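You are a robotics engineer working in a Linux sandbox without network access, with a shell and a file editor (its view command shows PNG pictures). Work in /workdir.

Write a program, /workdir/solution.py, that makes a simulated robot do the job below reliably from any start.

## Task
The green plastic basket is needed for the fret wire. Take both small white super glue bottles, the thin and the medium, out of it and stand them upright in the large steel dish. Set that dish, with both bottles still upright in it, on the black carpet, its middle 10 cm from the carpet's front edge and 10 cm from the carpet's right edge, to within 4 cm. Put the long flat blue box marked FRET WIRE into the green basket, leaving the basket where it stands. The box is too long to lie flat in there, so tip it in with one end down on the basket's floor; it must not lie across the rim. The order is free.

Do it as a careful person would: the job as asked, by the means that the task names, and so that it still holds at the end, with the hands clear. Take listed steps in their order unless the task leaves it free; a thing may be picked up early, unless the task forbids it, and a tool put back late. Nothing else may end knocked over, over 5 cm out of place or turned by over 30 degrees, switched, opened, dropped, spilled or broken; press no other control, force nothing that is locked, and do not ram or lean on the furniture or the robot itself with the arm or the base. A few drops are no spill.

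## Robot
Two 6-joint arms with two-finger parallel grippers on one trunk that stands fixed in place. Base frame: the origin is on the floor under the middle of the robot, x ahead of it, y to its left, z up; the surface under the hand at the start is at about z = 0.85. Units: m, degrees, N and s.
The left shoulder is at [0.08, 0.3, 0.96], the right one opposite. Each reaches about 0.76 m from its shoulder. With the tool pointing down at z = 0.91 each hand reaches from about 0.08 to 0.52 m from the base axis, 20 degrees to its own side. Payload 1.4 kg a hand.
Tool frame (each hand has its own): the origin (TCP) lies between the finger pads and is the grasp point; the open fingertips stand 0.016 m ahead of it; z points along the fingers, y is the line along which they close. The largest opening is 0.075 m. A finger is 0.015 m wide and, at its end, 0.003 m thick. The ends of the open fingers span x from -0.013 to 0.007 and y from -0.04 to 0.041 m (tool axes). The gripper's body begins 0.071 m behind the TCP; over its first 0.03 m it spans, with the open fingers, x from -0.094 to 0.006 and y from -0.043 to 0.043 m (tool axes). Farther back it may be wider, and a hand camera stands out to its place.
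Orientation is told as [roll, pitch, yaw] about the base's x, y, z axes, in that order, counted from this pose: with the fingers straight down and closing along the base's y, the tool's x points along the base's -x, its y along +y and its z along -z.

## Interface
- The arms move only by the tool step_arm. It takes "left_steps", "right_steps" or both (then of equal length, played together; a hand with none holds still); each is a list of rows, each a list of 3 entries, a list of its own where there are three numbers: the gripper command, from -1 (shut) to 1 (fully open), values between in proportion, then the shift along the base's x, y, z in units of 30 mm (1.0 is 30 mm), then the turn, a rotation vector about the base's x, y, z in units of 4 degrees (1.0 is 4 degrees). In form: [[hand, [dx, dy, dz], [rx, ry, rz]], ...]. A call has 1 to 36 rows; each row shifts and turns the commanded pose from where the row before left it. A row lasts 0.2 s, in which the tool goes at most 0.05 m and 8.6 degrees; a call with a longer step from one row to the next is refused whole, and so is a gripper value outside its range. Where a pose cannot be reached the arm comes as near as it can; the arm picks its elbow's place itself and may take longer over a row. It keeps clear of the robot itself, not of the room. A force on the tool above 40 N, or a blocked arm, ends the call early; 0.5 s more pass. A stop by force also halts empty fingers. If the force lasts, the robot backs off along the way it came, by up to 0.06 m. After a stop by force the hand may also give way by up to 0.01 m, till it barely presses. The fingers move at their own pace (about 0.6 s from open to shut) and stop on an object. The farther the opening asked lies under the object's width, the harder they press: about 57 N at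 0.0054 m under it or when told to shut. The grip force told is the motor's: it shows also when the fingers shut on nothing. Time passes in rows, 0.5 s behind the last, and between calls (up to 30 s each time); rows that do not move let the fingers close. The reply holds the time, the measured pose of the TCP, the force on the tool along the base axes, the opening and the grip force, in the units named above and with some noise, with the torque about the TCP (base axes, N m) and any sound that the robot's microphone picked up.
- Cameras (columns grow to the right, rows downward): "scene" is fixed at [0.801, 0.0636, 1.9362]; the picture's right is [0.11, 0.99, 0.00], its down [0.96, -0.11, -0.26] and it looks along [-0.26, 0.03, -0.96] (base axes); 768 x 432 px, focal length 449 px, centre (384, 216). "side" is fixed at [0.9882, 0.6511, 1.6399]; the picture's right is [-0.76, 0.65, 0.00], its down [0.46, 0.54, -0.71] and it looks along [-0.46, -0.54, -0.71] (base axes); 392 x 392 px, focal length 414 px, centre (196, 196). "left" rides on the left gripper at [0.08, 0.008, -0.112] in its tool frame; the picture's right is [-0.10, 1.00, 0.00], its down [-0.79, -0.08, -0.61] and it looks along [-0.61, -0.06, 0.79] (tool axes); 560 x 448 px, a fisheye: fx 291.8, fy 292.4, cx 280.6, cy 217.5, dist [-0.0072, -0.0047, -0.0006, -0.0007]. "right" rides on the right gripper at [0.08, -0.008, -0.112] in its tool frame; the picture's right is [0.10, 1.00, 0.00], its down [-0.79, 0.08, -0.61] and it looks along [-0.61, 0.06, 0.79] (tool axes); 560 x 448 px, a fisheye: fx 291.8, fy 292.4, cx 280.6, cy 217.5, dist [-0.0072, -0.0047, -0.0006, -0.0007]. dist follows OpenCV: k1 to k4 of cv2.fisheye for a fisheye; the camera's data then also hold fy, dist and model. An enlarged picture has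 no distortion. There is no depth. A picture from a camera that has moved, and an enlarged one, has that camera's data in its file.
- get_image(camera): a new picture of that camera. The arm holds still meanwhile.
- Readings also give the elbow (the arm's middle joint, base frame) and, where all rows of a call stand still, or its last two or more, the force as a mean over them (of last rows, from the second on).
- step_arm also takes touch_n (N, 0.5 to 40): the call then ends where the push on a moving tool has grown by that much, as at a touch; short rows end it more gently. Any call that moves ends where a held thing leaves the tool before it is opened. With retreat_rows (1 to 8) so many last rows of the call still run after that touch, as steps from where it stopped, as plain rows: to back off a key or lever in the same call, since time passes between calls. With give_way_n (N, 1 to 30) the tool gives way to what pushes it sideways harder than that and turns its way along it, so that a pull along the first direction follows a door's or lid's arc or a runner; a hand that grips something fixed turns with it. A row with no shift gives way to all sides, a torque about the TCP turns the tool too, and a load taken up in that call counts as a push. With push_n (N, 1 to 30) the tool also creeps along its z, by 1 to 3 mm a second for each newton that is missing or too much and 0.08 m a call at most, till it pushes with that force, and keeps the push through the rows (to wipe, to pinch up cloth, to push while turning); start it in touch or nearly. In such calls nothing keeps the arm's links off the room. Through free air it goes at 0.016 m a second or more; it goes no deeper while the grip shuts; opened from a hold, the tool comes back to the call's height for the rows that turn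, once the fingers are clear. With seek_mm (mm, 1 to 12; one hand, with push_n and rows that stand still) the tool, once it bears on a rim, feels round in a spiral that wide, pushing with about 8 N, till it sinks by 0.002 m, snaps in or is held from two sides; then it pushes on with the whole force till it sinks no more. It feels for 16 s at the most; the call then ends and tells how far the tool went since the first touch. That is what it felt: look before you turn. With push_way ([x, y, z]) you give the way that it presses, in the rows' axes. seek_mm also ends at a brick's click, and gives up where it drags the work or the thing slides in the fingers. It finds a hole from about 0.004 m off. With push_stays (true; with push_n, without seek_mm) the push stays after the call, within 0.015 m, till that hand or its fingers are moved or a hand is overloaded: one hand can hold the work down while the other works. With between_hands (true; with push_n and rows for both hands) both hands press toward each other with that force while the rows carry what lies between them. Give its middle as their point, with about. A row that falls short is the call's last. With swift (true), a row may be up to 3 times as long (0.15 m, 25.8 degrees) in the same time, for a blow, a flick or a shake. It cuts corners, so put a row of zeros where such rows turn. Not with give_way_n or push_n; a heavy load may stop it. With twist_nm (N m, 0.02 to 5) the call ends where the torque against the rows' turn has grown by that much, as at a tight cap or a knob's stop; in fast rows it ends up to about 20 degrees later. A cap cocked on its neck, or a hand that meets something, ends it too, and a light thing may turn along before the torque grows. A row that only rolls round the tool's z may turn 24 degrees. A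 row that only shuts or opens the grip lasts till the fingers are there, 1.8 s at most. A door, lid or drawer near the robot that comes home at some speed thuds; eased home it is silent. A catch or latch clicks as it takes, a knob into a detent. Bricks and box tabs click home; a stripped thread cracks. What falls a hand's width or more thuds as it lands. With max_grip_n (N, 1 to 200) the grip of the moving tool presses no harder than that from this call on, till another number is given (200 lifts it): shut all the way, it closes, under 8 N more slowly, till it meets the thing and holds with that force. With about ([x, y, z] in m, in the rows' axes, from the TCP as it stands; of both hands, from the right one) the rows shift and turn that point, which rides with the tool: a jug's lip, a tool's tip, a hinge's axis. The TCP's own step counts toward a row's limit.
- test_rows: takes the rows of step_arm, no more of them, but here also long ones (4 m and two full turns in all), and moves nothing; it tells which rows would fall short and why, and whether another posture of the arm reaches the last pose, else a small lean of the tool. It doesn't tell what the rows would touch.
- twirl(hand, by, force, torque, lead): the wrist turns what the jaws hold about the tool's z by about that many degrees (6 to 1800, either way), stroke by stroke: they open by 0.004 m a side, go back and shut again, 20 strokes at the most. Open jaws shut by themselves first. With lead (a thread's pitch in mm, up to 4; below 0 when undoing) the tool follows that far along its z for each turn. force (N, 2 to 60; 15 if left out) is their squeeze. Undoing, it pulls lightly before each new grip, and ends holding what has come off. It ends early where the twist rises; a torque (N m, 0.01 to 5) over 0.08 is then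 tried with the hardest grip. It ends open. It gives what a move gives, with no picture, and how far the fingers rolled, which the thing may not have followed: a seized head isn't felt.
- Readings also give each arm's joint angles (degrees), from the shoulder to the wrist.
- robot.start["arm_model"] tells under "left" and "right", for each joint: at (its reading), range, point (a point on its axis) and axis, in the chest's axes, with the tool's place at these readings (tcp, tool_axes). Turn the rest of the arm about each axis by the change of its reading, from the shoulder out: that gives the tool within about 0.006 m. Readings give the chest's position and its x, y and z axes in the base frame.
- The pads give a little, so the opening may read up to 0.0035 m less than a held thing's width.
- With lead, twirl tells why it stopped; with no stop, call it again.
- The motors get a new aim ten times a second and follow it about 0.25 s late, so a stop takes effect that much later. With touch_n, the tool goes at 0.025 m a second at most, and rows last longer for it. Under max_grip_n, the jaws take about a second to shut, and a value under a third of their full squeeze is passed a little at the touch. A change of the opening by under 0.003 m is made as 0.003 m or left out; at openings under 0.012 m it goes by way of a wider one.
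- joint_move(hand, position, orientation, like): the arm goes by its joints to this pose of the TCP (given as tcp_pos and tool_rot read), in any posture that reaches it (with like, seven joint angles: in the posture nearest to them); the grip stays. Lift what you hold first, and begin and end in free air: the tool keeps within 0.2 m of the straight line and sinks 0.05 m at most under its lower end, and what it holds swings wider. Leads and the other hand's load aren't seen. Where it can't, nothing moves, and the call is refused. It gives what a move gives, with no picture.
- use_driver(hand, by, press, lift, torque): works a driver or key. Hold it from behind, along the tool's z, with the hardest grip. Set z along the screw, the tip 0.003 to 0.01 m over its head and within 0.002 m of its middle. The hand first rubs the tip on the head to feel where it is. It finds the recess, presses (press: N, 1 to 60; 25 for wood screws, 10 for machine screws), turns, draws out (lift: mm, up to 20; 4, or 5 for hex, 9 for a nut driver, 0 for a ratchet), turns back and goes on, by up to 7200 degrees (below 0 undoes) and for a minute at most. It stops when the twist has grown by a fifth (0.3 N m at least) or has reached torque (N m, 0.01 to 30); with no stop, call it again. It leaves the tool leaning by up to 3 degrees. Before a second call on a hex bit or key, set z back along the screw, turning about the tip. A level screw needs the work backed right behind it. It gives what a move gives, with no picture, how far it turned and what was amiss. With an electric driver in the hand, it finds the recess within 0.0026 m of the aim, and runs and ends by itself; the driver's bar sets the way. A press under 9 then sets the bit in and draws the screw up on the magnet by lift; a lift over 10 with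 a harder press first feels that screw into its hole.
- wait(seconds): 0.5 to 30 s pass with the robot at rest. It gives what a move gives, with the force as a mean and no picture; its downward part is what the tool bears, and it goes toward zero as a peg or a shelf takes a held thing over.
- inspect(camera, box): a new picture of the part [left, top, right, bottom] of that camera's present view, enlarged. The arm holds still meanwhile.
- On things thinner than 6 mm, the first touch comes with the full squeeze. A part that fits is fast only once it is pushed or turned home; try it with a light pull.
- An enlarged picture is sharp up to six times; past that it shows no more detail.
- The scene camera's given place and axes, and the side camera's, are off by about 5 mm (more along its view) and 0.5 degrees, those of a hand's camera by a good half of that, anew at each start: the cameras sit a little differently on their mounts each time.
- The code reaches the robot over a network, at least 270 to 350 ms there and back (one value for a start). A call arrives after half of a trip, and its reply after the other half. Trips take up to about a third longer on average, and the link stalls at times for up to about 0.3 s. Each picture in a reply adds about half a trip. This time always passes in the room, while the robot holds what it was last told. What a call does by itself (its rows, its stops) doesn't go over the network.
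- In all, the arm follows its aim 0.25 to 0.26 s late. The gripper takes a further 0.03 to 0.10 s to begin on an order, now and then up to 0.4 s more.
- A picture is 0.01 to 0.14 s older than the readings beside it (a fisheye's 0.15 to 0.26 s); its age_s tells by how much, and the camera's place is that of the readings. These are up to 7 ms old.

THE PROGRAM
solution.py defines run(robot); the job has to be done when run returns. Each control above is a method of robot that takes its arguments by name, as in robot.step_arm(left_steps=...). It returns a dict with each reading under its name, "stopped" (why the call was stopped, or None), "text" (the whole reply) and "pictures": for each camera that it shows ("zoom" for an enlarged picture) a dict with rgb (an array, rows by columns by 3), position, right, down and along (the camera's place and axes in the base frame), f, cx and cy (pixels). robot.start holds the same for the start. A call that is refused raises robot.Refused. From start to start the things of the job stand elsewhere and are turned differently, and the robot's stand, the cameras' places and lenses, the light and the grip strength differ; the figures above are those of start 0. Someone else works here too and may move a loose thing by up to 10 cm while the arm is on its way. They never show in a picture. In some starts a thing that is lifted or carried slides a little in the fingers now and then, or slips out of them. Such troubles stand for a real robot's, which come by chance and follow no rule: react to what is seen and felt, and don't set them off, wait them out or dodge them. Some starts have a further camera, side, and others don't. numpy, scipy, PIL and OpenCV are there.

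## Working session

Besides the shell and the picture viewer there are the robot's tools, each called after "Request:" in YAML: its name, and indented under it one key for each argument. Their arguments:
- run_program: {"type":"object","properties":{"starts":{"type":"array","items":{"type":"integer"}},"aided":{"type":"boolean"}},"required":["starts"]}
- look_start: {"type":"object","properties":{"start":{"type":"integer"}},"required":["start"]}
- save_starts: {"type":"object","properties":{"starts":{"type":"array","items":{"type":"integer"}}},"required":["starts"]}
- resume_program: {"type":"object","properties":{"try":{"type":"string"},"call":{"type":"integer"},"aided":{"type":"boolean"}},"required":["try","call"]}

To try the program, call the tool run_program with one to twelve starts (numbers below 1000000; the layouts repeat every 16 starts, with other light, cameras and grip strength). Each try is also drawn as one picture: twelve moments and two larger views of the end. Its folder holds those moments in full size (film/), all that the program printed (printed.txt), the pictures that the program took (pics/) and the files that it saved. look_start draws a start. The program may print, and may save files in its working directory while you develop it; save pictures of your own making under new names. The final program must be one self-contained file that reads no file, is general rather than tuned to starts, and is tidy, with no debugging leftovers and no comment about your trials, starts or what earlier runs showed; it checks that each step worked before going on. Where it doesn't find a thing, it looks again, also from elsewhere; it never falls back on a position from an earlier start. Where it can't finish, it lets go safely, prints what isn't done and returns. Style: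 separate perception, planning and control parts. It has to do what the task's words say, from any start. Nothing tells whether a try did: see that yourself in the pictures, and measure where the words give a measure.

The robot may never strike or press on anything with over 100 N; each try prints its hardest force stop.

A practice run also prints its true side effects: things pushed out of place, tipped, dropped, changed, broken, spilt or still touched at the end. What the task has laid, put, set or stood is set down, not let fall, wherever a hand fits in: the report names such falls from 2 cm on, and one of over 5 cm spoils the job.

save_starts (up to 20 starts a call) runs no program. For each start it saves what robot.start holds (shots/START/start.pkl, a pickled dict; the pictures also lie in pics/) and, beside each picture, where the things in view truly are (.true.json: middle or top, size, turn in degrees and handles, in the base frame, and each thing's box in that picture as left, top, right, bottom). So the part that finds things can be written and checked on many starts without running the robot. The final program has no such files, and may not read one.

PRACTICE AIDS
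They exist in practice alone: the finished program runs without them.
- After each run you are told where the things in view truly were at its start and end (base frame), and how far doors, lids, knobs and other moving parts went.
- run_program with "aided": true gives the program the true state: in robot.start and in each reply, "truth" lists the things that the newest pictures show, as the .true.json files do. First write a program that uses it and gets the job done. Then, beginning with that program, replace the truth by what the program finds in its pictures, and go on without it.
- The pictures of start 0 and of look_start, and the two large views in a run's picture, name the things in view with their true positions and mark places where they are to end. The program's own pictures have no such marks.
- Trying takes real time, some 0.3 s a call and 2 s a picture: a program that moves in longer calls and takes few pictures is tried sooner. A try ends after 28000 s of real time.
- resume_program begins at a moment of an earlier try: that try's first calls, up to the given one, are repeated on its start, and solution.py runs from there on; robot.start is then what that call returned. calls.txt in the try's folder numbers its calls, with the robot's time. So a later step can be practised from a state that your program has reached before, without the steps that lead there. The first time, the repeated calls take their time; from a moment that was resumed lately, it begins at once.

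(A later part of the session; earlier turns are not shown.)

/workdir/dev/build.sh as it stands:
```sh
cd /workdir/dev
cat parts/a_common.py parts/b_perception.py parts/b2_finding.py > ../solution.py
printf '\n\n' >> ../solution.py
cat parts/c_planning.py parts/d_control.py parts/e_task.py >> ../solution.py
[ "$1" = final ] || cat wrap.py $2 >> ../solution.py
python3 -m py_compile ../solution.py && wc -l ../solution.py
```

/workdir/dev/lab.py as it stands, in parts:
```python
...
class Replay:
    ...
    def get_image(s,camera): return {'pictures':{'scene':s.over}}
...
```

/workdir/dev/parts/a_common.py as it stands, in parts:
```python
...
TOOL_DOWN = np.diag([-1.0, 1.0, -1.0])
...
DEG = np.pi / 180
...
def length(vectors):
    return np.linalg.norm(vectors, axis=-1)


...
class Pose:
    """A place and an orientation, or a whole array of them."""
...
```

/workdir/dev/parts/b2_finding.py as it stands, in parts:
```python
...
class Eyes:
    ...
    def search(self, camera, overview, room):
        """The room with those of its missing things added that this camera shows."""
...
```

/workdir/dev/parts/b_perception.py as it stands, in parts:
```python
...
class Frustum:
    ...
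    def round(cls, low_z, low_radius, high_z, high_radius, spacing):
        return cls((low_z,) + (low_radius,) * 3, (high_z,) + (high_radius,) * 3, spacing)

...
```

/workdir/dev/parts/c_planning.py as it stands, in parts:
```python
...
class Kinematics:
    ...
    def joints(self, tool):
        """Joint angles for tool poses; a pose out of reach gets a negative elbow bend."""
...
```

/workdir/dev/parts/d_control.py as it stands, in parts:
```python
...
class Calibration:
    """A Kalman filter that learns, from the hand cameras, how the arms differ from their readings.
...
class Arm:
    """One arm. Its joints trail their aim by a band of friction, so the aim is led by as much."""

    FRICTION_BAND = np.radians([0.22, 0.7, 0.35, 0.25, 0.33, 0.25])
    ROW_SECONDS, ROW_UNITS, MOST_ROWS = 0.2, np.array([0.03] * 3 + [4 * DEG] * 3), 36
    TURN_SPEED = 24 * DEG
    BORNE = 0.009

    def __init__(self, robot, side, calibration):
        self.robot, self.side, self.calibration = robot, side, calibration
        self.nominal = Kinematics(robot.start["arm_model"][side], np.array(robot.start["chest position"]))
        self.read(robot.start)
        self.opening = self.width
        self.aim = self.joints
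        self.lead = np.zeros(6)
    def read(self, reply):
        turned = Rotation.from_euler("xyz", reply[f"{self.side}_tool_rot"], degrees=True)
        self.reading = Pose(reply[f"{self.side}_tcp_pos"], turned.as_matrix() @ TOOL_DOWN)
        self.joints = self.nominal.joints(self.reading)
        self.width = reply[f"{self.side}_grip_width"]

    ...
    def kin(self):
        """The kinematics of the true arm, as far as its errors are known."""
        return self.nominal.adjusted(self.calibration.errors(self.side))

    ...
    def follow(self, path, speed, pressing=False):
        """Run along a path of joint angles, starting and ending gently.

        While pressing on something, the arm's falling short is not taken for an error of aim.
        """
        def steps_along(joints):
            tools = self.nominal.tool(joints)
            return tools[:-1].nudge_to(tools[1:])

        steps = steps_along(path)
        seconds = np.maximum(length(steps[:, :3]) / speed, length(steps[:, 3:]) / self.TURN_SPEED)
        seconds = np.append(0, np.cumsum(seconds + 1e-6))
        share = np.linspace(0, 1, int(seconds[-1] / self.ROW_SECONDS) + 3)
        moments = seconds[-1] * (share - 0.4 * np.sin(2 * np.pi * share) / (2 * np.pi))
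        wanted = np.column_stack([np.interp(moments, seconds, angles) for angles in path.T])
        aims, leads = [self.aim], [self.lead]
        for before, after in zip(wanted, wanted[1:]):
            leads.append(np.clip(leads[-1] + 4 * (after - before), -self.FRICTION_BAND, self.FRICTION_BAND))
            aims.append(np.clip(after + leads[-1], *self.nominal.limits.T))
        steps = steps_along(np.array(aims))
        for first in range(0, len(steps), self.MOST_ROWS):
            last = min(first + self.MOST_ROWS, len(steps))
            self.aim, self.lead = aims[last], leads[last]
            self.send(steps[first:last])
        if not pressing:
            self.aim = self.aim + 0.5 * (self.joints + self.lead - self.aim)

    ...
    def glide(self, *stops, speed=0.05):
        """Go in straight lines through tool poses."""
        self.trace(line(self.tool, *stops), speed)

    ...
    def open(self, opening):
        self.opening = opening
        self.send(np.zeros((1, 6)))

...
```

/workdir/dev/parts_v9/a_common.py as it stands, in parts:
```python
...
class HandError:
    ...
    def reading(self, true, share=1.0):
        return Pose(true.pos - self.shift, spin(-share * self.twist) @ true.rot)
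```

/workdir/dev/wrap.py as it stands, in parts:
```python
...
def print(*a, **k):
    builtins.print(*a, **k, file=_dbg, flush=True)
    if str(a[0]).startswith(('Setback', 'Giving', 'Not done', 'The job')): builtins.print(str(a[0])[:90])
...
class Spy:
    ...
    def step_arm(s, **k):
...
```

View /workdir/runs/017_start125/film.png

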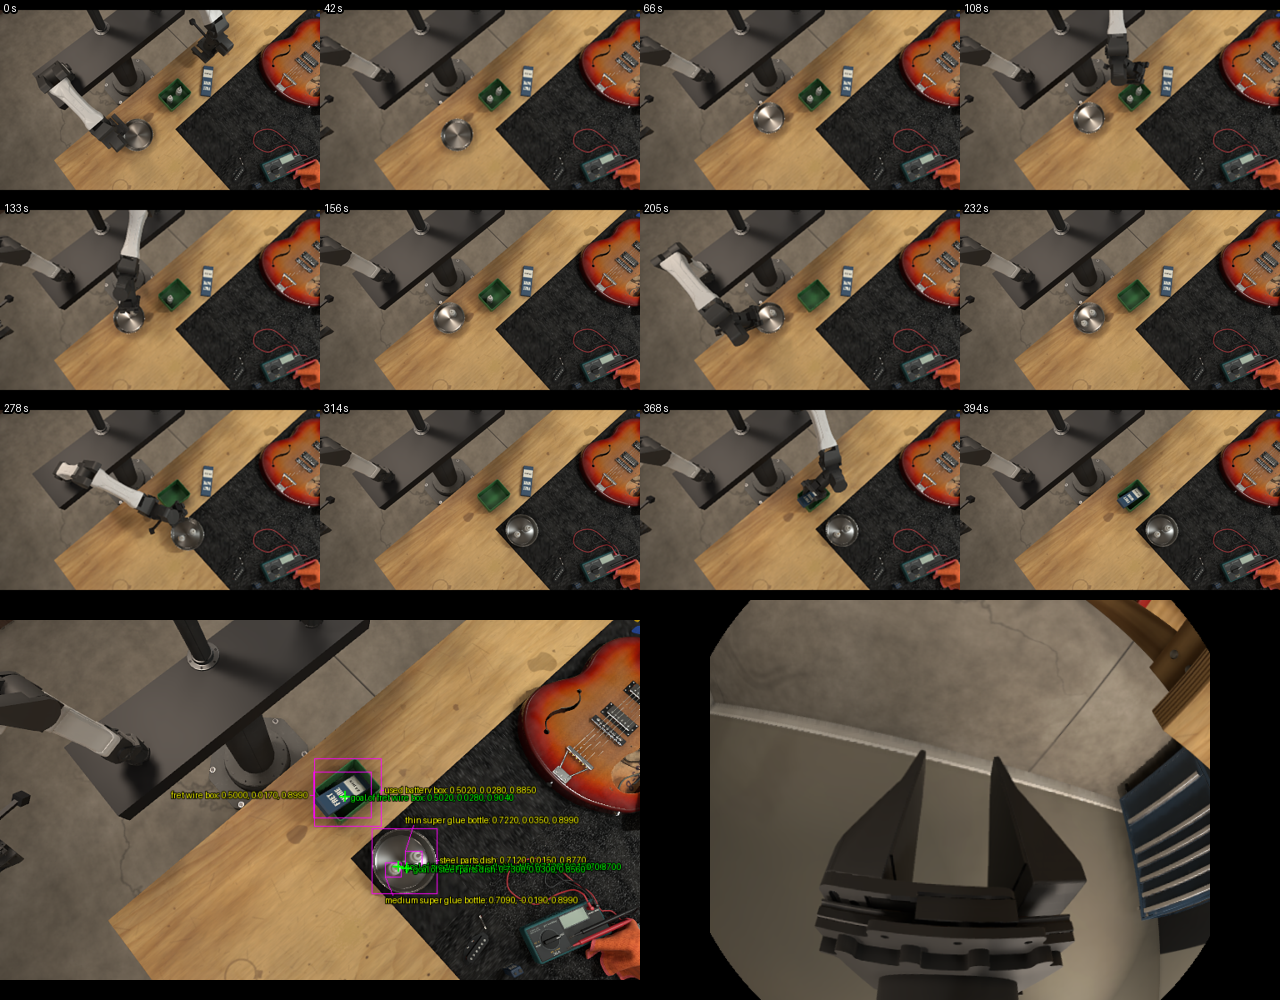

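```bash
cd /workdir && awk '$1>=84 && $1<=120' runs/017_start125/steps.txt | cut -c1-400 | sed 's/fret \[[^|]*|//' ; grep -n -A14 "PLAN dish right" runs/017_start125/debug.txt | cut -c1-300
```

```text
84 r open<take<move 1 t239 [ 0.12  -0.652  0.985] w0.0372 F [ 0. -1.  0.]  # thin [0.436 -0.174 0.893] y-161 t0 | medi [0.449 -0.235 0.893] y-102 t0 | stee [0.439 -0.202 0.871] y-163 t0 |  used [0.502 0.028 0.885] y-93 t0
85 r travel<take<move 34 t246 [ 0.338 -0.236  0.967] w0.0372 F [ 2. -2.  1.]  # thin [0.436 -0.174 0.893] y-161 t0 | medi [0.449 -0.235 0.893] y-102 t0 | stee [0.439 -0.202 0.871] y-163 t0 |  used [0.502 0.028 0.885] y-93 t0
87 r settle<take<move 5 t250 [ 0.35  -0.204  0.931] w0.0372 F [-1. -2.  2.]  # thin [0.436 -0.174 0.893] y-161 t0 | medi [0.449 -0.235 0.893] y-102 t0 | stee [0.439 -0.202 0.871] y-163 t0 |  used [0.502 0.028 0.885] y-93 t0
88 r settle<take<move 2 t251 [ 0.35  -0.205  0.936] w0.0372 F [ 3. -1.  1.]  # thin [0.436 -0.174 0.893] y-161 t0 | medi [0.449 -0.235 0.893] y-102 t0 | stee [0.439 -0.202 0.871] y-163 t0 |  used [0.502 0.028 0.885] y-93 t0
90 r settle<take<move 2 t254 [ 0.35  -0.204  0.936] w0.0372 F [ 3. -1.  1.]  # thin [0.436 -0.174 0.893] y-161 t0 | medi [0.449 -0.235 0.893] y-102 t0 | stee [0.439 -0.202 0.871] y-163 t0 |  used [0.502 0.028 0.885] y-93 t0
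91 r settle<take<move 7 t256 [ 0.364 -0.185  0.898] w0.0372 F [-1. -1.  3.]  # thin [0.436 -0.174 0.893] y-161 t0 | medi [0.449 -0.235 0.893] y-102 t0 | stee [0.439 -0.202 0.871] y-163 t0 |  used [0.502 0.028 0.885] y-93 t0
92 r shut<take<move 2 t259 [ 0.366 -0.184  0.897] w0.0050 F [ 1. -1.  2.]  # thin [0.445 -0.191 0.897] y150 t4 | medi [0.433 -0.245 0.895] y-107 t4 | stee [0.436 -0.211 0.874] y-172 t4 |  used [0.502 0.028 0.885] y-93 t0
93 r settle<carry_dish<move 8 t261 [ 0.347 -0.187  0.905] w0.0050 F [ 2.  0. -7.]  # thin [0.425 -0.195 0.896] y150 t3 | medi [0.412 -0.249 0.896] y-108 t3 | stee [0.413 -0.215 0.874] y-172 t3 |  used [0.502 0.028 0.885] y-93 t0
94 r settle<carry_dish<move 7 t264 [ 0.353 -0.184  0.914] w0.0050 F [ 0. -0. -6.]  # thin [0.43 -0.192 0.907] y150 t2 | medi [0.418 -0.246 0.905] y-108 t2 | stee [0.42 -0.212 0.884] y-172 t2 |  used [0.502 0.028 0.885] y-93 t0
95 r settle<carry_dish<move 5 t265 [ 0.36  -0.185  0.921] w0.0050 F [ 1.  0. -5.]  # thin [0.437 -0.191 0.915] y150 t2 | medi [0.424 -0.245 0.913] y-108 t2 | stee [0.427 -0.211 0.892] y-172 t2 |  used [0.502 0.028 0.885] y-93 t0
96 r settle<carry_dish<move 3 t267 [ 0.363 -0.185  0.924] w0.0050 F [ 1.  0. -4.]  # thin [0.44 -0.19 0.92] y151 t2 | medi [0.428 -0.244 0.918] y-107 t2 | stee [0.43 -0.21 0.897] y-172 t2 |  used [0.502 0.028 0.885] y-93 t0
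97 r carry<carry_dish<move 9 t270 [ 0.435 -0.16   0.919] w0.0050 F [-7. -3. -3.]  # thin [0.513 -0.167 0.915] y150 t2 | medi [0.501 -0.221 0.913] y-107 t2 | stee [0.504 -0.187 0.892] y-172 t2 |  used [0.502 0.028 0.885] y-93 t0
98 r carry<carry_dish<move 9 t272 [ 0.502 -0.124  0.922] w0.0050 F [-9. -3. -5.]  # thin [0.58 -0.131 0.918] y150 t2 | medi [0.568 -0.185 0.917] y-107 t2 | stee [0.571 -0.151 0.895] y-172 t2 |  used [0.502 0.028 0.885] y-93 t0
99 r carry<carry_dish<move 9 t275 [ 0.559 -0.077  0.921] w0.0050 F [-7. -2. -4.]  # thin [0.638 -0.085 0.917] y150 t2 | medi [0.626 -0.139 0.915] y-107 t2 | stee [0.629 -0.105 0.894] y-172 t2 |  used [0.502 0.028 0.885] y-93 t0
100 r carry<carry_dish<move 9 t278 [ 0.609 -0.021  0.921] w0.0050 F [-9. -4. -5.]  # thin [0.688 -0.029 0.915] y151 t2 | medi [0.676 -0.083 0.913] y-107 t2 | stee [0.679 -0.049 0.892] y-172 t2 |  used [0.502 0.028 0.885] y-93 t0
101 r carry<carry_dish<move 10 t280 [0.656 0.048 0.939] w0.0050 F [-15.  -9.  -4.]  # thin [0.722 0.032 0.9] y150 t1 | medi [0.71 -0.022 0.9] y-107 t1 | stee [0.712 0.011 0.878] y-172 t1 |  used [0.502 0.028 0.885] y-93 t0
102 r settle<lower_onto<move 4 t282 [0.65  0.048 0.912] w0.0050 F [14.  7. -1.]  # thin [0.724 0.036 0.901] y150 t2 | medi [0.712 -0.018 0.9] y-107 t2 | stee [0.714 0.016 0.878] y-172 t2 |  used [0.502 0.028 0.885] y-93 t0
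103 r settle<lower_onto<move 3 t284 [0.649 0.047 0.912] w0.0050 F [11.  4. -4.]  # thin [0.723 0.036 0.901] y150 t2 | medi [0.711 -0.018 0.9] y-107 t2 | stee [0.714 0.016 0.878] y-172 t2 |  used [0.502 0.028 0.885] y-93 t0
104 r settle<lower_onto<move 3 t286 [0.646 0.045 0.908] w0.0050 F [4. 1. 0.] stopped in row 3 (right hand): the arm was blocked; the commanded pose # thin [0.72 0.035 0.9] y150 t1 | medi [0.708 -0.019 0.899] y-107 t1 | stee [0.711 0.015 0.878] y-172 t1 |  used [0.502 0.028 0.885] y-93 t0
105 r holds<move<attempt 5 t287 [0.646 0.045 0.908] w0.0050 F [ 3.  2. -0.]  # thin [0.72 0.035 0.9] y150 t1 | medi [0.708 -0.019 0.899] y-107 t1 | stee [0.711 0.015 0.878] y-172 t1 |  used [0.502 0.028 0.885] y-93 t0
106 r feel_down<put_back<move 4 t289 [0.645 0.045 0.907] w0.0050 F [7. 3. 4.]  # thin [0.72 0.035 0.901] y150 t1 | medi [0.708 -0.019 0.9] y-107 t1 | stee [0.711 0.015 0.878] y-172 t1 |  used [0.502 0.028 0.885] y-93 t0
107 r feel_down<put_back<move 2 t290 [0.646 0.045 0.907] w0.0050 F [6. 4. 6.]  # thin [0.72 0.035 0.901] y150 t2 | medi [0.708 -0.019 0.9] y-107 t2 | stee [0.711 0.015 0.878] y-172 t2 |  used [0.502 0.028 0.885] y-93 t0
108 r feel_down<put_back<move 2 t292 [0.644 0.045 0.906] w0.0050 F [-10.  -5.   3.]  # thin [0.72 0.035 0.901] y150 t2 | medi [0.708 -0.019 0.9] y-107 t2 | stee [0.711 0.014 0.878] y-172 t2 |  used [0.502 0.028 0.885] y-93 t0
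109 r feel_down<put_back<move 2 t293 [0.645 0.045 0.905] w0.0050 F [5. 3. 8.]  # thin [0.72 0.035 0.901] y150 t2 | medi [0.708 -0.02 0.9] y-107 t2 | stee [0.711 0.014 0.878] y-172 t2 |  used [0.502 0.028 0.885] y-93 t0
110 r feel_down<put_back<move 2 t294 [0.646 0.045 0.905] w0.0050 F [2. 1. 9.]  # thin [0.72 0.035 0.901] y150 t2 | medi [0.708 -0.019 0.9] y-108 t2 | stee [0.711 0.014 0.878] y-172 t2 |  used [0.502 0.028 0.885] y-93 t0
111 r feel_down<put_back<move 2 t296 [0.645 0.046 0.905] w0.0050 F [ 1. -0.  7.]  # thin [0.721 0.035 0.901] y150 t2 | medi [0.708 -0.019 0.9] y-108 t2 | stee [0.711 0.014 0.878] y-172 t2 |  used [0.502 0.028 0.885] y-93 t0
112 r feel_down<put_back<move 3 t297 [0.645 0.047 0.907] w0.0050 F [10.  4.  5.]  # thin [0.721 0.035 0.901] y150 t2 | medi [0.708 -0.019 0.9] y-108 t2 | stee [0.712 0.014 0.878] y-173 t2 |  used [0.502 0.028 0.885] y-93 t0
113 r open<let_go<move 1 t298 [0.646 0.045 0.903] w0.0151 F [-9. -5.  0.]  # thin [0.722 0.035 0.899] y150 t0 | medi [0.709 -0.019 0.899] y-108 t0 | stee [0.712 0.015 0.877] y-173 t0 |  used [0.502 0.028 0.885] y-93 t0
114 r open<let_go<move 1 t300 [0.648 0.047 0.905] w0.0361 F [-4. -2.  1.]  # thin [0.722 0.035 0.899] y150 t0 | medi [0.709 -0.019 0.899] y-108 t0 | stee [0.712 0.015 0.877] y-173 t0 |  used [0.502 0.028 0.885] y-93 t0
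115 r let_go<move<attempt 10 t302 [0.62  0.005 0.951] w0.0361 F [ 8.  4. -0.]  # thin [0.722 0.035 0.899] y150 t0 | medi [0.709 -0.019 0.899] y-108 t0 | stee [0.712 0.015 0.877] y-173 t0 |  used [0.502 0.028 0.885] y-93 t0
116 r lift<withdraw<attempt 10 t305 [0.621 0.003 1.023] w0.0361 F [-10.  -4.  -3.]  # thin [0.722 0.035 0.899] y150 t0 | medi [0.709 -0.019 0.899] y-108 t0 | stee [0.712 0.015 0.877] y-173 t0 |  used [0.502 0.028 0.885] y-93 t0
117 r travel<park<survey 35 t313 [ 0.122 -0.653  0.983] w0.0361 F [ 2. -5.  1.]  # thin [0.722 0.035 0.899] y150 t0 | medi [0.709 -0.019 0.899] y-108 t0 | stee [0.712 0.015 0.877] y-173 t0 |  used [0.502 0.028 0.885] y-93 t0
31:PLAN dish right merit -2.73 open 0.036 tilt 53 [  7. -13. 138.   8.  37.  55.] -> [0.717 0.043 0.856] t0 [27. 63. 29. 34. 23. 39.] top 0.878 cpu 74
32-   align dish ok [  6.  19. -14.] [-3.2  2.2  4. ] change 6.5 q 0.77 left 0.3
33-   align dish ok [  6.  17. -15.] [-3.8  2.   4.6] change 0.9 q 0.71 left 0.4
34-   width 0.005
35-   TRUE shut thin [0.445 -0.191 0.897] y150 t4 | medi [0.433 -0.245 0.895] y-107 t4 | stee [0.436 -0.211 0.874] y-172 t4 | fret [0.553 0.217 0.857] y-140 t0 | used [0.502 0.028 0.885] y-93 t0
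36-   STOP call 104 settle<lower_onto<move stopped in row 3 (right hand): the arm was blocked; the commanded pose is n w 0.005
37-   PUT BACK Setback('the right arm stopped in row 3 (right hand): the arm was blocked; the c 0.005
38-   TRUE above thin [0.72 0.035 0.9] y150 t1 | medi [0.708 -0.019 0.899] y-107 t1 | stee [0.711 0.015 0.878] y-172 t1 | fret [0.553 0.217 0.857] y-140 t0 | used [0.502 0.028 0.885] y-93 t0
39-   borne at 0.0128
40-   TRUE down thin [0.721 0.035 0.901] y150 t2 | medi [0.708 -0.019 0.9] y-108 t2 | stee [0.712 0.014 0.878] y-173 t2 | fret [0.553 0.217 0.857] y-140 t0 | used [0.502 0.028 0.885] y-93 t0
41-Setback: the right arm stopped in row 3 (right hand): the arm was blocked; the commanded pose is now the measured one.
42-   TRUE setback thin [0.722 0.035 0.899] y150 t0 | medi [0.709 -0.019 0.899] y-108 t0 | stee [0.712 0.015 0.877] y-173 t0 | fret [0.553 0.217 0.857] y-140 t0 | used [0.502 0.028 0.885] y-93 t0
43-SURVEY call 121 bas[0.497 0.044] dis[0.71  0.029] box[0.548 0.237] bot[ 0.708 -0.005] bot[0.721 0.051] goal [0.726 0.047]
44-   TRUE thin [0.722 0.035 0.899] y150 t0 | medi [0.709 -0.019 0.899] y-108 t0 | stee [0.712 0.015 0.877] y-173 t0 | fret [0.553 0.217 0.857] y-140 t0 | used [0.502 0.028 0.885] y-93 t0
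45-PLAN box left merit -0.62 open 0.075 tilt 20 [ -9.  52.  39.  71. -14. -38.] -> [0.496 0.02  0.901] t36 [-23.  41.  56.  54. -51. -56.]  cpu 80
```

```bash
cd /workdir && awk '{print $1,$2,$3,$5}' runs/017_start125/steps.txt > /tmp/a; grep -o "used \[.*" runs/017_start125/steps.txt > /tmp/b; paste /tmp/a /tmp/b | awk '{k=$6 $7 $8 $9; if (k!=p) print; p=k}'; ls runs/017_start125/film; sed -n '100,103p' runs/017_start125/calls.txt | cut -c1-1200
```

```text
1 l lift t2	used [0.502 0.034 0.885] y-90 t0
59 r settle<take<move t192	used [0.503 0.033 0.885] y-90 t0
60 r settle<take<move t193	used [0.503 0.032 0.885] y-91 t0
63 r shut<take<move t198	used [0.502 0.03 0.885] y-92 t0
64 r lift<move<attempt t200	used [0.502 0.028 0.885] y-93 t0
00_0s.png
01_42s.png
02_66s.png
03_108s.png
04_133s.png
05_156s.png
06_205s.png
07_232s.png
08_278s.png
09_314s.png
10_368s.png
11_394s.png
100 277.5 s step_arm
101 280.4 s step_arm
102 282.0 s step_arm
103 283.5 s step_arm
```

View /workdir/runs/017_start125/film/08_278s.png

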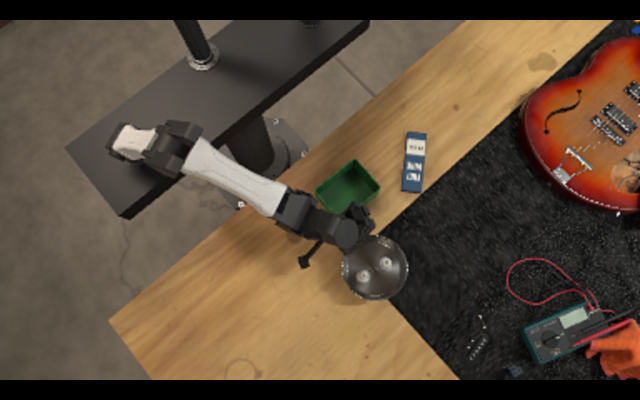

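```bash
cd /workdir && awk '$1>=56 && $1<=66' runs/017_start125/steps.txt | cut -c1-400 | sed 's/fret \[[^|]*|//; s/stee \[[^|]*|//' ; grep -n -A6 "PLAN bottle right" runs/017_start125/debug.txt | cut -c1-300; cat dev/moves.py
```

```text
56 r settle<take<move 2 t187 [0.498 0.004 0.955] w0.0430 F [4. 2. 2.]  # thin [0.436 -0.174 0.893] y-161 t0 | medi [0.502 0.004 0.883] y-90 t0 |   used [0.502 0.034 0.885] y-90 t0
58 r settle<take<move 2 t190 [0.497 0.001 0.955] w0.0430 F [12.  6.  2.]  # thin [0.436 -0.174 0.893] y-161 t0 | medi [0.502 0.004 0.883] y-90 t0 |   used [0.502 0.034 0.885] y-90 t0
59 r settle<take<move 6 t192 [0.501 0.003 0.921] w0.0430 F [6. 4. 3.]  # thin [0.436 -0.174 0.893] y-161 t0 | medi [0.503 0.003 0.883] y-90 t0 |   used [0.503 0.033 0.885] y-90 t0
60 r settle<take<move 2 t193 [0.498 0.003 0.92 ] w0.0430 F [ 1. -0.  0.]  # thin [0.436 -0.174 0.893] y-161 t0 | medi [0.502 0.002 0.883] y-91 t0 |   used [0.503 0.032 0.885] y-91 t0
61 r settle<take<move 2 t194 [0.5   0.003 0.918] w0.0430 F [-3. -0.  1.]  # thin [0.436 -0.174 0.893] y-161 t0 | medi [0.502 0.002 0.883] y-91 t0 |   used [0.503 0.032 0.885] y-91 t0
62 r settle<take<move 2 t195 [0.5   0.003 0.918] w0.0430 F [-3. -0.  2.]  # thin [0.436 -0.174 0.893] y-161 t0 | medi [0.502 0.002 0.883] y-91 t0 |   used [0.503 0.032 0.885] y-91 t0
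63 r shut<take<move 2 t198 [0.496 0.001 0.916] w0.0279 F [-1.  0.  2.]  # thin [0.436 -0.174 0.893] y-161 t0 | medi [0.501 0.0 0.883] y-92 t0 |   used [0.502 0.03 0.885] y-92 t0
64 r lift<move<attempt 7 t200 [ 0.489 -0.005  0.99 ] w0.0279 F [-8. -4. -4.]  # thin [0.436 -0.174 0.893] y-161 t0 | medi [0.493 -0.006 0.956] y-92 t2 |   used [0.502 0.028 0.885] y-93 t0
65 r travel<carry_bottle<move 19 t205 [ 0.432 -0.259  1.   ] w0.0279 F [ 6. -1.  2.]  # thin [0.436 -0.174 0.893] y-161 t0 | medi [0.434 -0.252 0.971] y-100 t1 |   used [0.502 0.028 0.885] y-93 t0
20:PLAN bottle right merit -3.12 open 0.043 tilt 35 [31. 45. 49. 59. 23. 37.] -> [ 0.44  -0.218  0.864] t0 [ 3. 15. 91. 56. 30. 57.]  cpu 69
21-   align bottle ok [ -0.  16. -13.] [-5.3  1.8  2.1] change 13.7 q 0.96 left 0.8
22-   align bottle ok [  1.  20. -14.] [-5.2  1.9  2.5] change 3.9 q 0.85 left 1.9
23-   width 0.0279
24-   TRUE shut thin [0.436 -0.174 0.893] y-161 t0 | medi [0.501 0.0 0.883] y-92 t0 | stee [0.439 -0.202 0.871] y-163 t0 | fret [0.553 0.217 0.857] y-140 t0 | used [0.502 0.03 0.885] y-92 t0
25-   align dish ok [ 0. 25. -9.] [-3.   2.8  3.4] change 2.9 q 0.89 left 0.1
26-   TRUE above thin [0.436 -0.174 0.893] y-161 t0 | medi [0.441 -0.238 0.907] y-102 t1 | stee [0.439 -0.202 0.871] y-163 t0 | fret [0.553 0.217 0.857] y-140 t0 | used [0.502 0.028 0.885] y-93 t0
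import sys,glob,re,numpy as np
# print, from steps.txt, each time a thing's true place changes while no hand holds anything
for d in sorted(glob.glob('/workdir/runs/'+sys.argv[1])):
    last={}; pw={'l':1,'r':1}
    for l in open(d+'/steps.txt'):
        head,tr=l.split('#'); h=head.split(); out=[]
        for m in re.finditer(r'(\w+) \[([-\d.e]+) ([-\d.e]+) ([-\d.e]+)\] y(-?\d+) t(\d+)',tr):
            n=m[1]; p=np.array([float(m[i]) for i in (2,3,4,5,6)])
            if n in last and (np.linalg.norm(p[:3]-last[n][:3])>float(sys.argv[2]) or abs(p[4]-last[n][4])>12) and (n=='used' or 'take' in h[2] or 'park' in h[2] or 'let_go' in h[2] or 'withdraw' in h[2] or 'preview' in h[2]): out.append('%s d%s yaw%+d t%d'%(n,((p[:3]-last[n][:3])*1000).round().astype(int),p[3]-last[n][3],p[4]))
            last[n]=p
        if out: print(d.split('_')[-1],h[0],h[1],h[2].replace('_slipping<',''),' | '.join(out))
```

```bash
cd /workdir && cat > dev/t18.py <<'EOF'
import sys,glob,re,numpy as np
for d in sorted(glob.glob('/workdir/runs/'+sys.argv[1])):
    try: L=open(d+'/steps.txt').read().splitlines()
    except: continue
    seq=[]
    def flush():
        global seq
        if len(seq)>2: print(d.split('/')[-1], seq[0][0], seq[0][1], 'x%.2f'%seq[-1][4], ' '.join('%s%d/%d'%(s[5],round(1000*s[2]),round(1000*s[3])) for s in seq))
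        seq=[]
    for l in L:
        head,tr=l.split('#'); h=head.split()
        m=re.search(r'stee \[([-\d.e]+) ([-\d.e]+) ([-\d.e]+)\]',tr)
        if m and ('carry<carry_dish' in h[2] or (seq and h[2].startswith('settle<lower_onto'))):
            p=np.array(re.search(r'\[([^\]]*)\]',head)[1].split(),float)
            seq.append((h[0],h[1],p[2]-float(m[3]),float(m[3])-0.877,p[0],'' if 'carry' in h[2] else 's'))
        else: flush()
    flush()
EOF
python3 dev/t18.py '01[157]*'
```

```text
011_start15 80 r x0.64 21/4 22/3 23/4 24/4 26/4 s27/-6 s27/-5 s27/-5 s28/-5
011_start15 121 l x0.66 24/-4 23/4 23/9 22/15 20/19 s20/11 s20/16 s20/3 s20/14
011_start44 78 r x0.63 9/15 10/13 11/11 11/11 13/10 s13/8 s13/2 s13/1 s13/2
011_start44 121 l x0.71 32/-3 31/8 31/12 30/13 29/23 s29/12
011_start5 79 l x0.61 21/16 21/16 21/18 20/18 20/22 s21/8 s20/8 s20/14
015_start100 21 r x0.35 11/19 12/18 17/16 18/13 18/14 s18/3
015_start100 115 l x0.61 21/19 20/21 20/21 21/19 20/23 s20/15 s19/16 s20/20 s20/17
015_start102 22 r x0.33 24/13 25/14 24/16 25/15 24/14 s25/2 s24/7
015_start102 123 l x0.62 5/18 11/12 11/13 16/2 14/9 s14/3 s13/4 s13/5
015_start107 34 l x0.33 16/9 16/12 16/12 15/14 16/13 s14/6
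015_start107 130 l x0.62 16/17 15/19 14/15 14/19 12/28 s12/18 s11/18
015_start109 84 r x0.65 26/15 27/17 27/17 28/16 72/1 s33/1 s33/1 s33/1 s33/16
015_start110 21 r x0.39 23/70 23/34 23/56 26/34 24/16 s22/9 s22/7 s22/9
015_start110 120 l x0.67 21/16 21/17 21/16 21/16 22/14 s23/7 s22/7 s24/4 s22/18
015_start112 23 l x0.49 15/62 15/42 13/23 12/28 11/31 s10/21 s11/20 s11/18
015_start112 127 l x0.66 14/17 21/13 21/12 21/11 22/10 s23/3 s24/2 s24/2 s23/8
015_start97 106 r x0.62 30/11 32/10 32/11 33/9 36/8 s38/-4 s37/-5 s37/-4 s37/-2
015_start97 145 l x0.72 24/-3 29/0 27/7 31/5 30/18 s29/4 s30/5 s29/4
015_start98 22 r x0.50 28/68 29/94 29/96 29/98 30/54 s29/2 s29/5 s27/11 s27/9
015_start98 120 l x0.65 19/13 20/12 20/13 21/11 21/11 s22/6
017_start107 86 l x0.63 15/19 14/21 11/24 10/31 10/31 s11/18
017_start114 21 r x0.46 22/11 22/14 24/50 25/98 27/49 s27/8 s27/8
017_start114 122 l x0.66 16/13 17/14 17/13 18/13 18/13 s20/2 s20/1 s19/4 s19/5
017_start116 33 r x0.35 15/14 15/16 14/16 14/18 14/17 s14/7
017_start116 126 l x0.61 23/19 22/19 21/21 20/19 19/21 s18/21 s18/20
017_start119 81 r x0.61 10/16 10/15 10/18 12/17 13/16 s15/5 s15/3 s15/12 s15/6
017_start120 33 l x0.39 28/13 29/14 29/16 37/17 40/5 s38/-1
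017_start120 128 l x0.66 38/20 37/18 36/19 35/20 33/22 s36/8 s35/9 s35/11 s34/15
017_start125 97 r x0.65 27/15 27/18 27/17 29/15 61/1 s34/1 s34/1 s30/1
```

```bash
cd /workdir && cat dev/x_shut.py | head -40; awk '$1>=83 && $1<=95' runs/015_start109/steps.txt | cut -c1-330 | sed 's/fret \[[^|]*|//; s/thin \[[^|]*|//; s/medi \[[^|]*|//'; grep "PLAN dish" runs/015_start109/debug.txt; python3 - <<'EOF'
import pickle
s=pickle.load(open('/workdir/shots/13/start.pkl','rb'))
print(s['arm_model']['right']['range'], s['arm_model']['right']['at'])
EOF
```

```text
def run(robot):
    global SPY
    SPY = Spy(robot)
    st = pickle.load(open('/workdir/shots/5/start.pkl', 'rb'))
    SPY.start = {**st, **robot.start, 'pictures': st['pictures']}
    job = Job(SPY); job.survey(); thing, plan = job.choose(); arm = job.arms[plan.side]
    shut = Arm.shut; Arm.shut = lambda a, f: setattr(a, 'width', .005)
    job.take(arm, thing, plan); base = arm.tool; arm.send(np.zeros((1, 6)))
    def state():
        d = [t for t in SPY.last if t['name'] == 'steel parts dish'][0]; B = sorted((t for t in SPY.last if 'glue bottle' in t['name']), key=lambda t: t['name'])
        return np.array(d['centre']), d['yaw'], d['tilt'], [((np.array(b['centre']) - d['centre']) @ turn(Z, d['yaw'] * DEG), b['yaw'] - d['yaw'], b['tilt']) for b in B]
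    def grip(n):
        arm.opening = 0.; arm.send(np.zeros((1, 6)), max_grip_n=n)
    modes = {'slow5': lambda: (grip(5), grip(5), grip(15), grip(40)), 'staged': lambda: (arm.open(.013), arm.open(.0095), arm.open(.006), grip(40)),
             'slow2': lambda: (arm.open(.014), grip(2), grip(2), grip(8), grip(40)), 'now': lambda: shut(arm, 40)}
    c0 = state()[0]; tang = base.rot[:, X] * [1, 1, 0]; tang /= length(tang)
    for rep, off in enumerate((.007, -.007, .007, -.007)):
        for name, mode in modes.items():
            off = -off if name != 'slow5' else off
            a = state(); arm.settle(base.shifted((a[0] - c0) * [1, 1, 0] + off * tang)); a = state(); n = SPY.n; mode(); b = state()
            builtins.print(name, 'off %+.0f' % (off * 1000), 'dish %.0fmm y%+.0f t%d' % (1000 * length(b[0] - a[0]), wrapped(b[1] - a[1], 360), b[2]), 'w%.4f' % arm.width, ' '.join('%.0fmm/%+.0f' % (1000 * length(q[0] - p[0]), wrapped(q[1] - p[1], 360)) for p, q in zip(a[3], b[3])))
            if max(x[2] for x in b[3]) > 30: return
            arm.open(.015); arm.open(.036)
83 r settle<carry_dish<move 4 t197 [ 0.454 -0.204  0.921] w0.0042 F [ 2.  1. -6.]  #   stee [0.521 -0.226 0.894] y-167 t1 |  used [0.502 0.034 0.885] y-90 t0
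84 r carry<carry_dish<move 8 t199 [ 0.5   -0.161  0.918] w0.0042 F [-4. -1. -4.]  #   stee [0.569 -0.185 0.892] y-167 t1 |  used [0.502 0.034 0.885] y-90 t0
85 r carry<carry_dish<move 9 t202 [ 0.547 -0.11   0.921] w0.0042 F [-5. -2. -4.]  #   stee [0.616 -0.136 0.894] y-167 t2 |  used [0.502 0.034 0.885] y-90 t0
86 r carry<carry_dish<move 8 t204 [ 0.584 -0.06   0.921] w0.0042 F [-6. -3. -6.]  #   stee [0.654 -0.086 0.894] y-166 t2 |  used [0.502 0.034 0.885] y-90 t0
87 r carry<carry_dish<move 8 t207 [ 0.617 -0.004  0.921] w0.0042 F [-8. -4. -4.]  #   stee [0.687 -0.031 0.893] y-167 t2 |  used [0.502 0.034 0.885] y-90 t0
88 r carry<carry_dish<move 8 t210 [0.656 0.059 0.95 ] w0.0042 F [-14.  -9.  -3.]  #   stee [0.709 0.022 0.878] y-167 t2 |  used [0.502 0.034 0.885] y-90 t0
89 r settle<lower_onto<move 6 t212 [0.643 0.057 0.911] w0.0042 F [15.  6. -2.]  #   stee [0.708 0.026 0.878] y-167 t1 |  used [0.502 0.034 0.885] y-90 t0
90 r settle<lower_onto<move 3 t213 [0.641 0.056 0.911] w0.0042 F [-7. -4. -5.]  #   stee [0.707 0.026 0.878] y-167 t1 |  used [0.502 0.034 0.885] y-90 t0
91 r settle<lower_onto<move 3 t215 [0.643 0.057 0.911] w0.0042 F [-11.  -7.  -6.]  #   stee [0.708 0.027 0.878] y-167 t1 |  used [0.502 0.034 0.885] y-90 t0
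92 r settle<lower_onto<move 3 t216 [0.645 0.059 0.926] w0.0042 F [ 0.  1. -5.]  #   stee [0.71 0.029 0.893] y-167 t2 |  used [0.502 0.034 0.885] y-90 t0
93 r feel_down<lower_onto<move 5 t218 [0.645 0.058 0.911] w0.0042 F [15.  8. -0.]  #   stee [0.71 0.029 0.879] y-167 t2 |  used [0.502 0.034 0.885] y-90 t0
94 r feel_down<lower_onto<move 3 t219 [0.644 0.058 0.911] w0.0042 F [15.  8.  1.]  #   stee [0.71 0.029 0.879] y-167 t3 |  used [0.502 0.034 0.885] y-90 t0
95 r feel_down<lower_onto<move 3 t221 [0.644 0.058 0.91 ] w0.0042 F [-1.  0. -1.]  #   stee [0.712 0.03 0.879] y-167 t3 |  used [0.502 0.034 0.885] y-90 t0
PLAN dish right merit -3.55 open 0.036 tilt 53 [  2.   8. 118.  10.  41.  60.] -> [0.717 0.029 0.856] t0 [28. 64. 26. 34. 22. 39.] top 0.878 cpu 36
[[-148.0, 173.0], [-88.0, 118.0], [0.0, 0.0], [2.0, 175.0], [-88.0, 88.0], [2.0, 178.0], [-118.0, 118.0]] [-0.3, 26.85, 0.0, 93.26, 59.58, 89.35, -0.17]
```

```bash
cd /workdir && cat > solution.py <<'EOF'
import numpy as np
def show(tag, r):
    d = [t for t in r.get('truth') or [] if t['name'] == 'steel parts dish']
    print(tag, r['time_s'], r['right_tcp_pos'], r['right_tool_rot'], r['right_force'], r['right_joint angles'], d and (d[0]['centre'], d[0]['tilt']), [(k, p.get('age_s')) for k, p in r.get('pictures', {}).items()])
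def run(robot):
    print(robot.start['text'][:600])
    show('start', robot.start)
    for i in range(3):
        show('wait', robot.wait(seconds=0.5))
    show('pic', robot.get_image(camera='scene'))
    show('still', robot.step_arm(right_steps=[[-1, [0, 0, 0], [0, 0, 0]]]))
EOF
```

```text
(no output)
```

Request:
resume_program:
  try: "015_start109"
  call: 88
  aided: true

```text
start 109: the program crashed; ended at 214 s after 4 calls; force stops 0; side effects: parts dish is still touched; picture: runs/018_start109/film.png
truly, at the start (base frame, m): thin super glue bottle middle [0.502, 0.064, 0.883], turned -90.0 degrees; parts dish top [0.526, -0.225, 0.864], turned -166.0 degrees; medium super glue bottle middle [0.502, 0.004, 0.883], turned -90.0 degrees; steel parts dish middle [0.526, -0.225, 0.871], turned -166.0 degrees; black bench carpet top [0.79, 0.15, 0.856], turned -90.0 degrees; fret wire box middle [0.553, 0.217, 0.857], turned -140.0 degrees; used battery box middle [0.502, 0.034, 0.885], turned -90.0 degrees; glue nozzle cap middle [0.502, 0.064, 0.94], turned -90.0 degrees; glue nozzle cap middle [0.502, 0.004, 0.938], turned -90.0 degrees
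truly, at the end (base frame, m): thin super glue bottle middle [0.701, -0.002, 0.92], turned 158.0 degrees; parts dish top [0.711, 0.024, 0.891], turned -167.0 degrees; medium super glue bottle middle [0.726, 0.044, 0.921], turned 140.0 degrees; steel parts dish middle [0.711, 0.024, 0.898], turned -167.0 degrees; black bench carpet top [0.79, 0.15, 0.856], turned -90.0 degrees; fret wire box middle [0.553, 0.217, 0.857], turned -140.0 degrees; used battery box middle [0.502, 0.034, 0.885], turned -90.0 degrees; glue nozzle cap middle [0.698, -0.002, 0.977], turned 158.0 degrees; glue nozzle cap middle [0.723, 0.044, 0.976], turned 140.0 degrees; amplifier fuse middle [0.94, 0.06, 0.859], turned -20.0 degrees; single coil pickup middle [0.965, 0.004, 0.863], turned -82.0 degrees; cored solder wire middle [0.927, -0.249, 0.851], turned -87.0 degrees; new nine volt battery middle [1.05, 0.03, 0.88], turned -105.0 degrees; test lead middle [1.005, 0.249, 0.863]; multimeter dial middle [1.058, 0.139, 0.891], turned to 0.0 degrees (shut 0.0, open 180.0); used nine volt battery middle [1.075, -0.015, 0.88], turned -80.0 degrees
truly, parts that move: multimeter dial turns from 0 (shut) to 180 (open) degrees: 0 at the start, 0 to 0 on the way, 0 at the end
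time_s: 209.5
left_tcp_pos: [0.1201, 0.6513, 0.9885]
left_tool_rot: [0.4, -25.2, 80.2]
left_force: [-0.7, 0.3, 0.8]
left_ft_torque: [0.0, 0.04, 0.01]
left_grip_width: 0.0749
left_grasp_force: 0.0
left_joint angles: [-80.1, 4.7, 0.0, 98.7, 51.4, 90.4, 0.1]
left_elbow: [0.067, 0.341, 1.223]
right_tcp_pos: [0.6558, 0.0591, 0.9502]
right_tool_rot: [-38.1, -51.4, 98.1]
right_force: [-14.3, -8.1, -2.8]
right_ft_torque: [0.18, 0.05, 0.06]
right_grip_width: 0.0042
right_grasp_force: 37.1
right_joint angles: [28.2, 65.2, 0.0, 30.6, 26.0, 68.5, -39.0]
right_elbow: [0.2889, -0.1769, 1.0711]
right joints 
start 209.5 [0.6558, 0.0591, 0.9502] [-38.1, -51.4, 98.1] [-14.3, -8.1, -2.8] [28.2, 65.2, 0.0, 30.6, 26.0, 68.5, -39.0] ([0.709, 0.022, 0.878], 2) []
wait 210.9 [0.6487, 0.0554, 0.9252] [-32.6, -50.0, 93.9] [-16.1, -10.1, -4.2] [28.2, 66.0, 0.0, 32.1, 27.4, 68.5, -39.0] ([0.709, 0.022, 0.887], 2) []
wait 212.2 [0.6498, 0.0562, 0.9298] [-33.4, -50.3, 94.5] [-14.7, -8.3, -4.8] [28.2, 66.0, 0.0, 31.5, 27.5, 68.5, -39.0] ([0.711, 0.024, 0.898], 3) []
wait 213.6 [0.6498, 0.0564, 0.9298] [-33.4, -50.3, 94.6] [-14.5, -7.6, -4.8] [28.2, 66.1, 0.0, 31.5, 27.5, 68.5, -39.0] ([0.711, 0.024, 0.898], 3) []
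Traceback (most recent call last):
  File "solution.py", line 10, in run
    show('pic', robot.get_image(camera='scene'))
    ~~~~^^^^^^^^^^^^^^^^^^^^^^^^^^^^^^^^^^^^^^^^
  File "solution.py", line 4, in show
    print(tag, r['time_s'], r['right_tcp_pos'], r['right_tool_rot'], r['right_force'], r['right_joint angles'], d and (d[0]['centre'], d[0]['tilt']), [(k, p.get('age_s')) for k, p in r.get('pictures', {}).items()])
               ~^^^^^^^^^^
KeyError: 'time_s'
```

```bash
cd /workdir && cat > dev/x_swing.py <<'EOF'

def run(robot):
    global SPY
    SPY = Spy(robot)
    st = pickle.load(open('/workdir/shots/13/start.pkl', 'rb'))
    SPY.start = {**st, **robot.start, 'pictures': st['pictures']}
    arm = Arm(SPY, 'right', Calibration()); arm.opening = 0.; arm.lead = np.array([1, 1, -1, 0, 0, 0]) * arm.FRICTION_BAND
    arm.aim = arm.joints + arm.lead
    a = arm.tool; j0 = arm.joints
    b = Pose([0.6498, 0.0564, 0.925], Rotation.from_euler('xyz', [-33.4, -50.3, 94.6], degrees=True).as_matrix() @ TOOL_DOWN)
    builtins.print(np.degrees(j0).round(1), np.degrees(arm.kin.joints(b)).round(1))
    def dz(r): return [t for t in r['truth'] if t['name'] == 'steel parts dish'][0]['centre'][2]
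    def tell(tag):
        out = ['%.0f/%.0f' % (1000 * arm.reading.pos[2], 1000 * [t for t in SPY.last if t['name'] == 'steel parts dish'][0]['centre'][2])]
        for _ in range(3):
            r = robot.wait(seconds=0.5); arm.read(r); out.append('%.0f/%.0f' % (1000 * arm.reading.pos[2], 1000 * dz(r)))
        builtins.print(tag, ' '.join(out), arm.reading.pos.round(3))
    for speed in (0.05, 0.035, 0.025, 0.015, 0.05):
        arm.glide(b, speed=speed); tell('out %.3f' % speed)
        arm.glide(a, speed=0.02); tell('   back')
EOF
sh dev/build.sh x x_swing.py
```

```text
2141 ../solution.py
```

Request:
resume_program:
  try: "015_start109"
  call: 87
  aided: true

```text
start 109: the program ran to its end; ended at 288 s after 40 calls; force stops 1, the hardest at 40 N; side effects: parts dish is still touched; picture: runs/019_start109/film.png
truly, at the start (base frame, m): thin super glue bottle middle [0.502, 0.064, 0.883], turned -90.0 degrees; parts dish top [0.526, -0.225, 0.864], turned -166.0 degrees; medium super glue bottle middle [0.502, 0.004, 0.883], turned -90.0 degrees; steel parts dish middle [0.526, -0.225, 0.871], turned -166.0 degrees; black bench carpet top [0.79, 0.15, 0.856], turned -90.0 degrees; fret wire box middle [0.553, 0.217, 0.857], turned -140.0 degrees; used battery box middle [0.502, 0.034, 0.885], turned -90.0 degrees; glue nozzle cap middle [0.502, 0.064, 0.94], turned -90.0 degrees; glue nozzle cap middle [0.502, 0.004, 0.938], turned -90.0 degrees
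truly, at the end (base frame, m): thin super glue bottle middle [0.672, -0.053, 0.9], turned 159.0 degrees; parts dish top [0.681, -0.027, 0.871], turned -166.0 degrees; medium super glue bottle middle [0.697, -0.007, 0.9], turned 141.0 degrees; steel parts dish middle [0.681, -0.027, 0.878], turned -166.0 degrees; black bench carpet top [0.79, 0.15, 0.856], turned -90.0 degrees; fret wire box middle [0.553, 0.217, 0.857], turned -140.0 degrees; used battery box middle [0.502, 0.034, 0.885], turned -90.0 degrees; glue nozzle cap middle [0.671, -0.053, 0.956], turned 159.0 degrees; glue nozzle cap middle [0.696, -0.007, 0.955], turned 141.0 degrees; amplifier fuse middle [0.94, 0.06, 0.859], turned -20.0 degrees; single coil pickup middle [0.965, 0.004, 0.863], turned -82.0 degrees; cored solder wire middle [0.927, -0.249, 0.851], turned -87.0 degrees; new nine volt battery middle [1.05, 0.03, 0.88], turned -105.0 degrees; soldering iron middle [0.985, -0.278, 0.889], turned -90.0 degrees
truly, parts that move: multimeter dial turns from 0 (shut) to 180 (open) degrees: 0 at the start, 0 to 0 on the way, 0 at the end
[24.1 46.7 55.3 24.3 24.8 41.4] [28.2 65.9 19.  40.1 21.6 39. ]
out 0.050 954/879 986/879 929/879 912/879 [0.654 0.053 0.912]
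   back 910/877 909/877 909/877 909/877 [ 0.612 -0.008  0.909]
out 0.035 944/878 913/881 913/881 913/881 [0.646 0.049 0.913]
   back 908/878 908/878 908/878 908/878 [ 0.612 -0.002  0.908]
out 0.025 917/878 910/878 910/878 910/878 [0.647 0.051 0.91 ]
   back 909/877 909/877 909/877 909/877 [ 0.613 -0.002  0.909]
out 0.015 915/878 911/878 911/878 911/878 [0.647 0.053 0.911]
   back 913/881 913/881 913/881 913/881 [ 0.615 -0.004  0.913]
out 0.050 946/878 926/895 926/895 926/895 [0.651 0.055 0.926]
   back 910/878 909/878 909/878 909/878 [ 0.614 -0.003  0.909]
```

```bash
cd /workdir && cat dev/ed.py | head -20; python3 - <<'EOF'
p='/workdir/dev/parts/d_control.py'
s=open(p).read()
old='''        steps = steps_along(path)
        seconds = np.maximum(length(steps[:, :3]) / speed, length(steps[:, 3:]) / self.TURN_SPEED)
'''
new='''        steps = steps_along(path)
        strides = np.maximum(length(steps[:, :3]), self.ELBOW_LEVER * abs(np.diff(path[:, 2])))
        seconds = np.maximum(strides / speed, length(steps[:, 3:]) / self.TURN_SPEED)
'''
assert old in s; s=s.replace(old,new)
old='''    TURN_SPEED = 24 * DEG
'''
new='''    TURN_SPEED, ELBOW_LEVER = 24 * DEG, 0.2
'''
assert old in s; s=s.replace(old,new)
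old='''        """Run along a path of joint angles, starting and ending gently.

'''
new='''        """Run along a path of joint angles, starting and ending gently, and slowly where the elbow would race.

'''
assert old in s; s=s.replace(old,new)
open(p,'w').write(s)
EOF
sed -i 's/for speed in (0.05, 0.035, 0.025, 0.015, 0.05):/for speed in (0.05, 0.05, 0.05, 0.08, 0.12):/' dev/x_swing.py; sh dev/build.sh x x_swing.py
```

```text
P='/workdir/dev/parts/'
def edit(p,*pairs):
    s=open(P+p).read()
    for a,b in pairs:
        assert s.count(a)==1,(p,a[:60],s.count(a))
        s=s.replace(a,b)
    open(P+p,'w').write(s)
def between(p,a,b,new):
    s=open(P+p).read(); i=s.index(a); j=s.index(b,i) if b else len(s); open(P+p,'w').write(s[:i]+new+s[j:])
2142 ../solution.py
```

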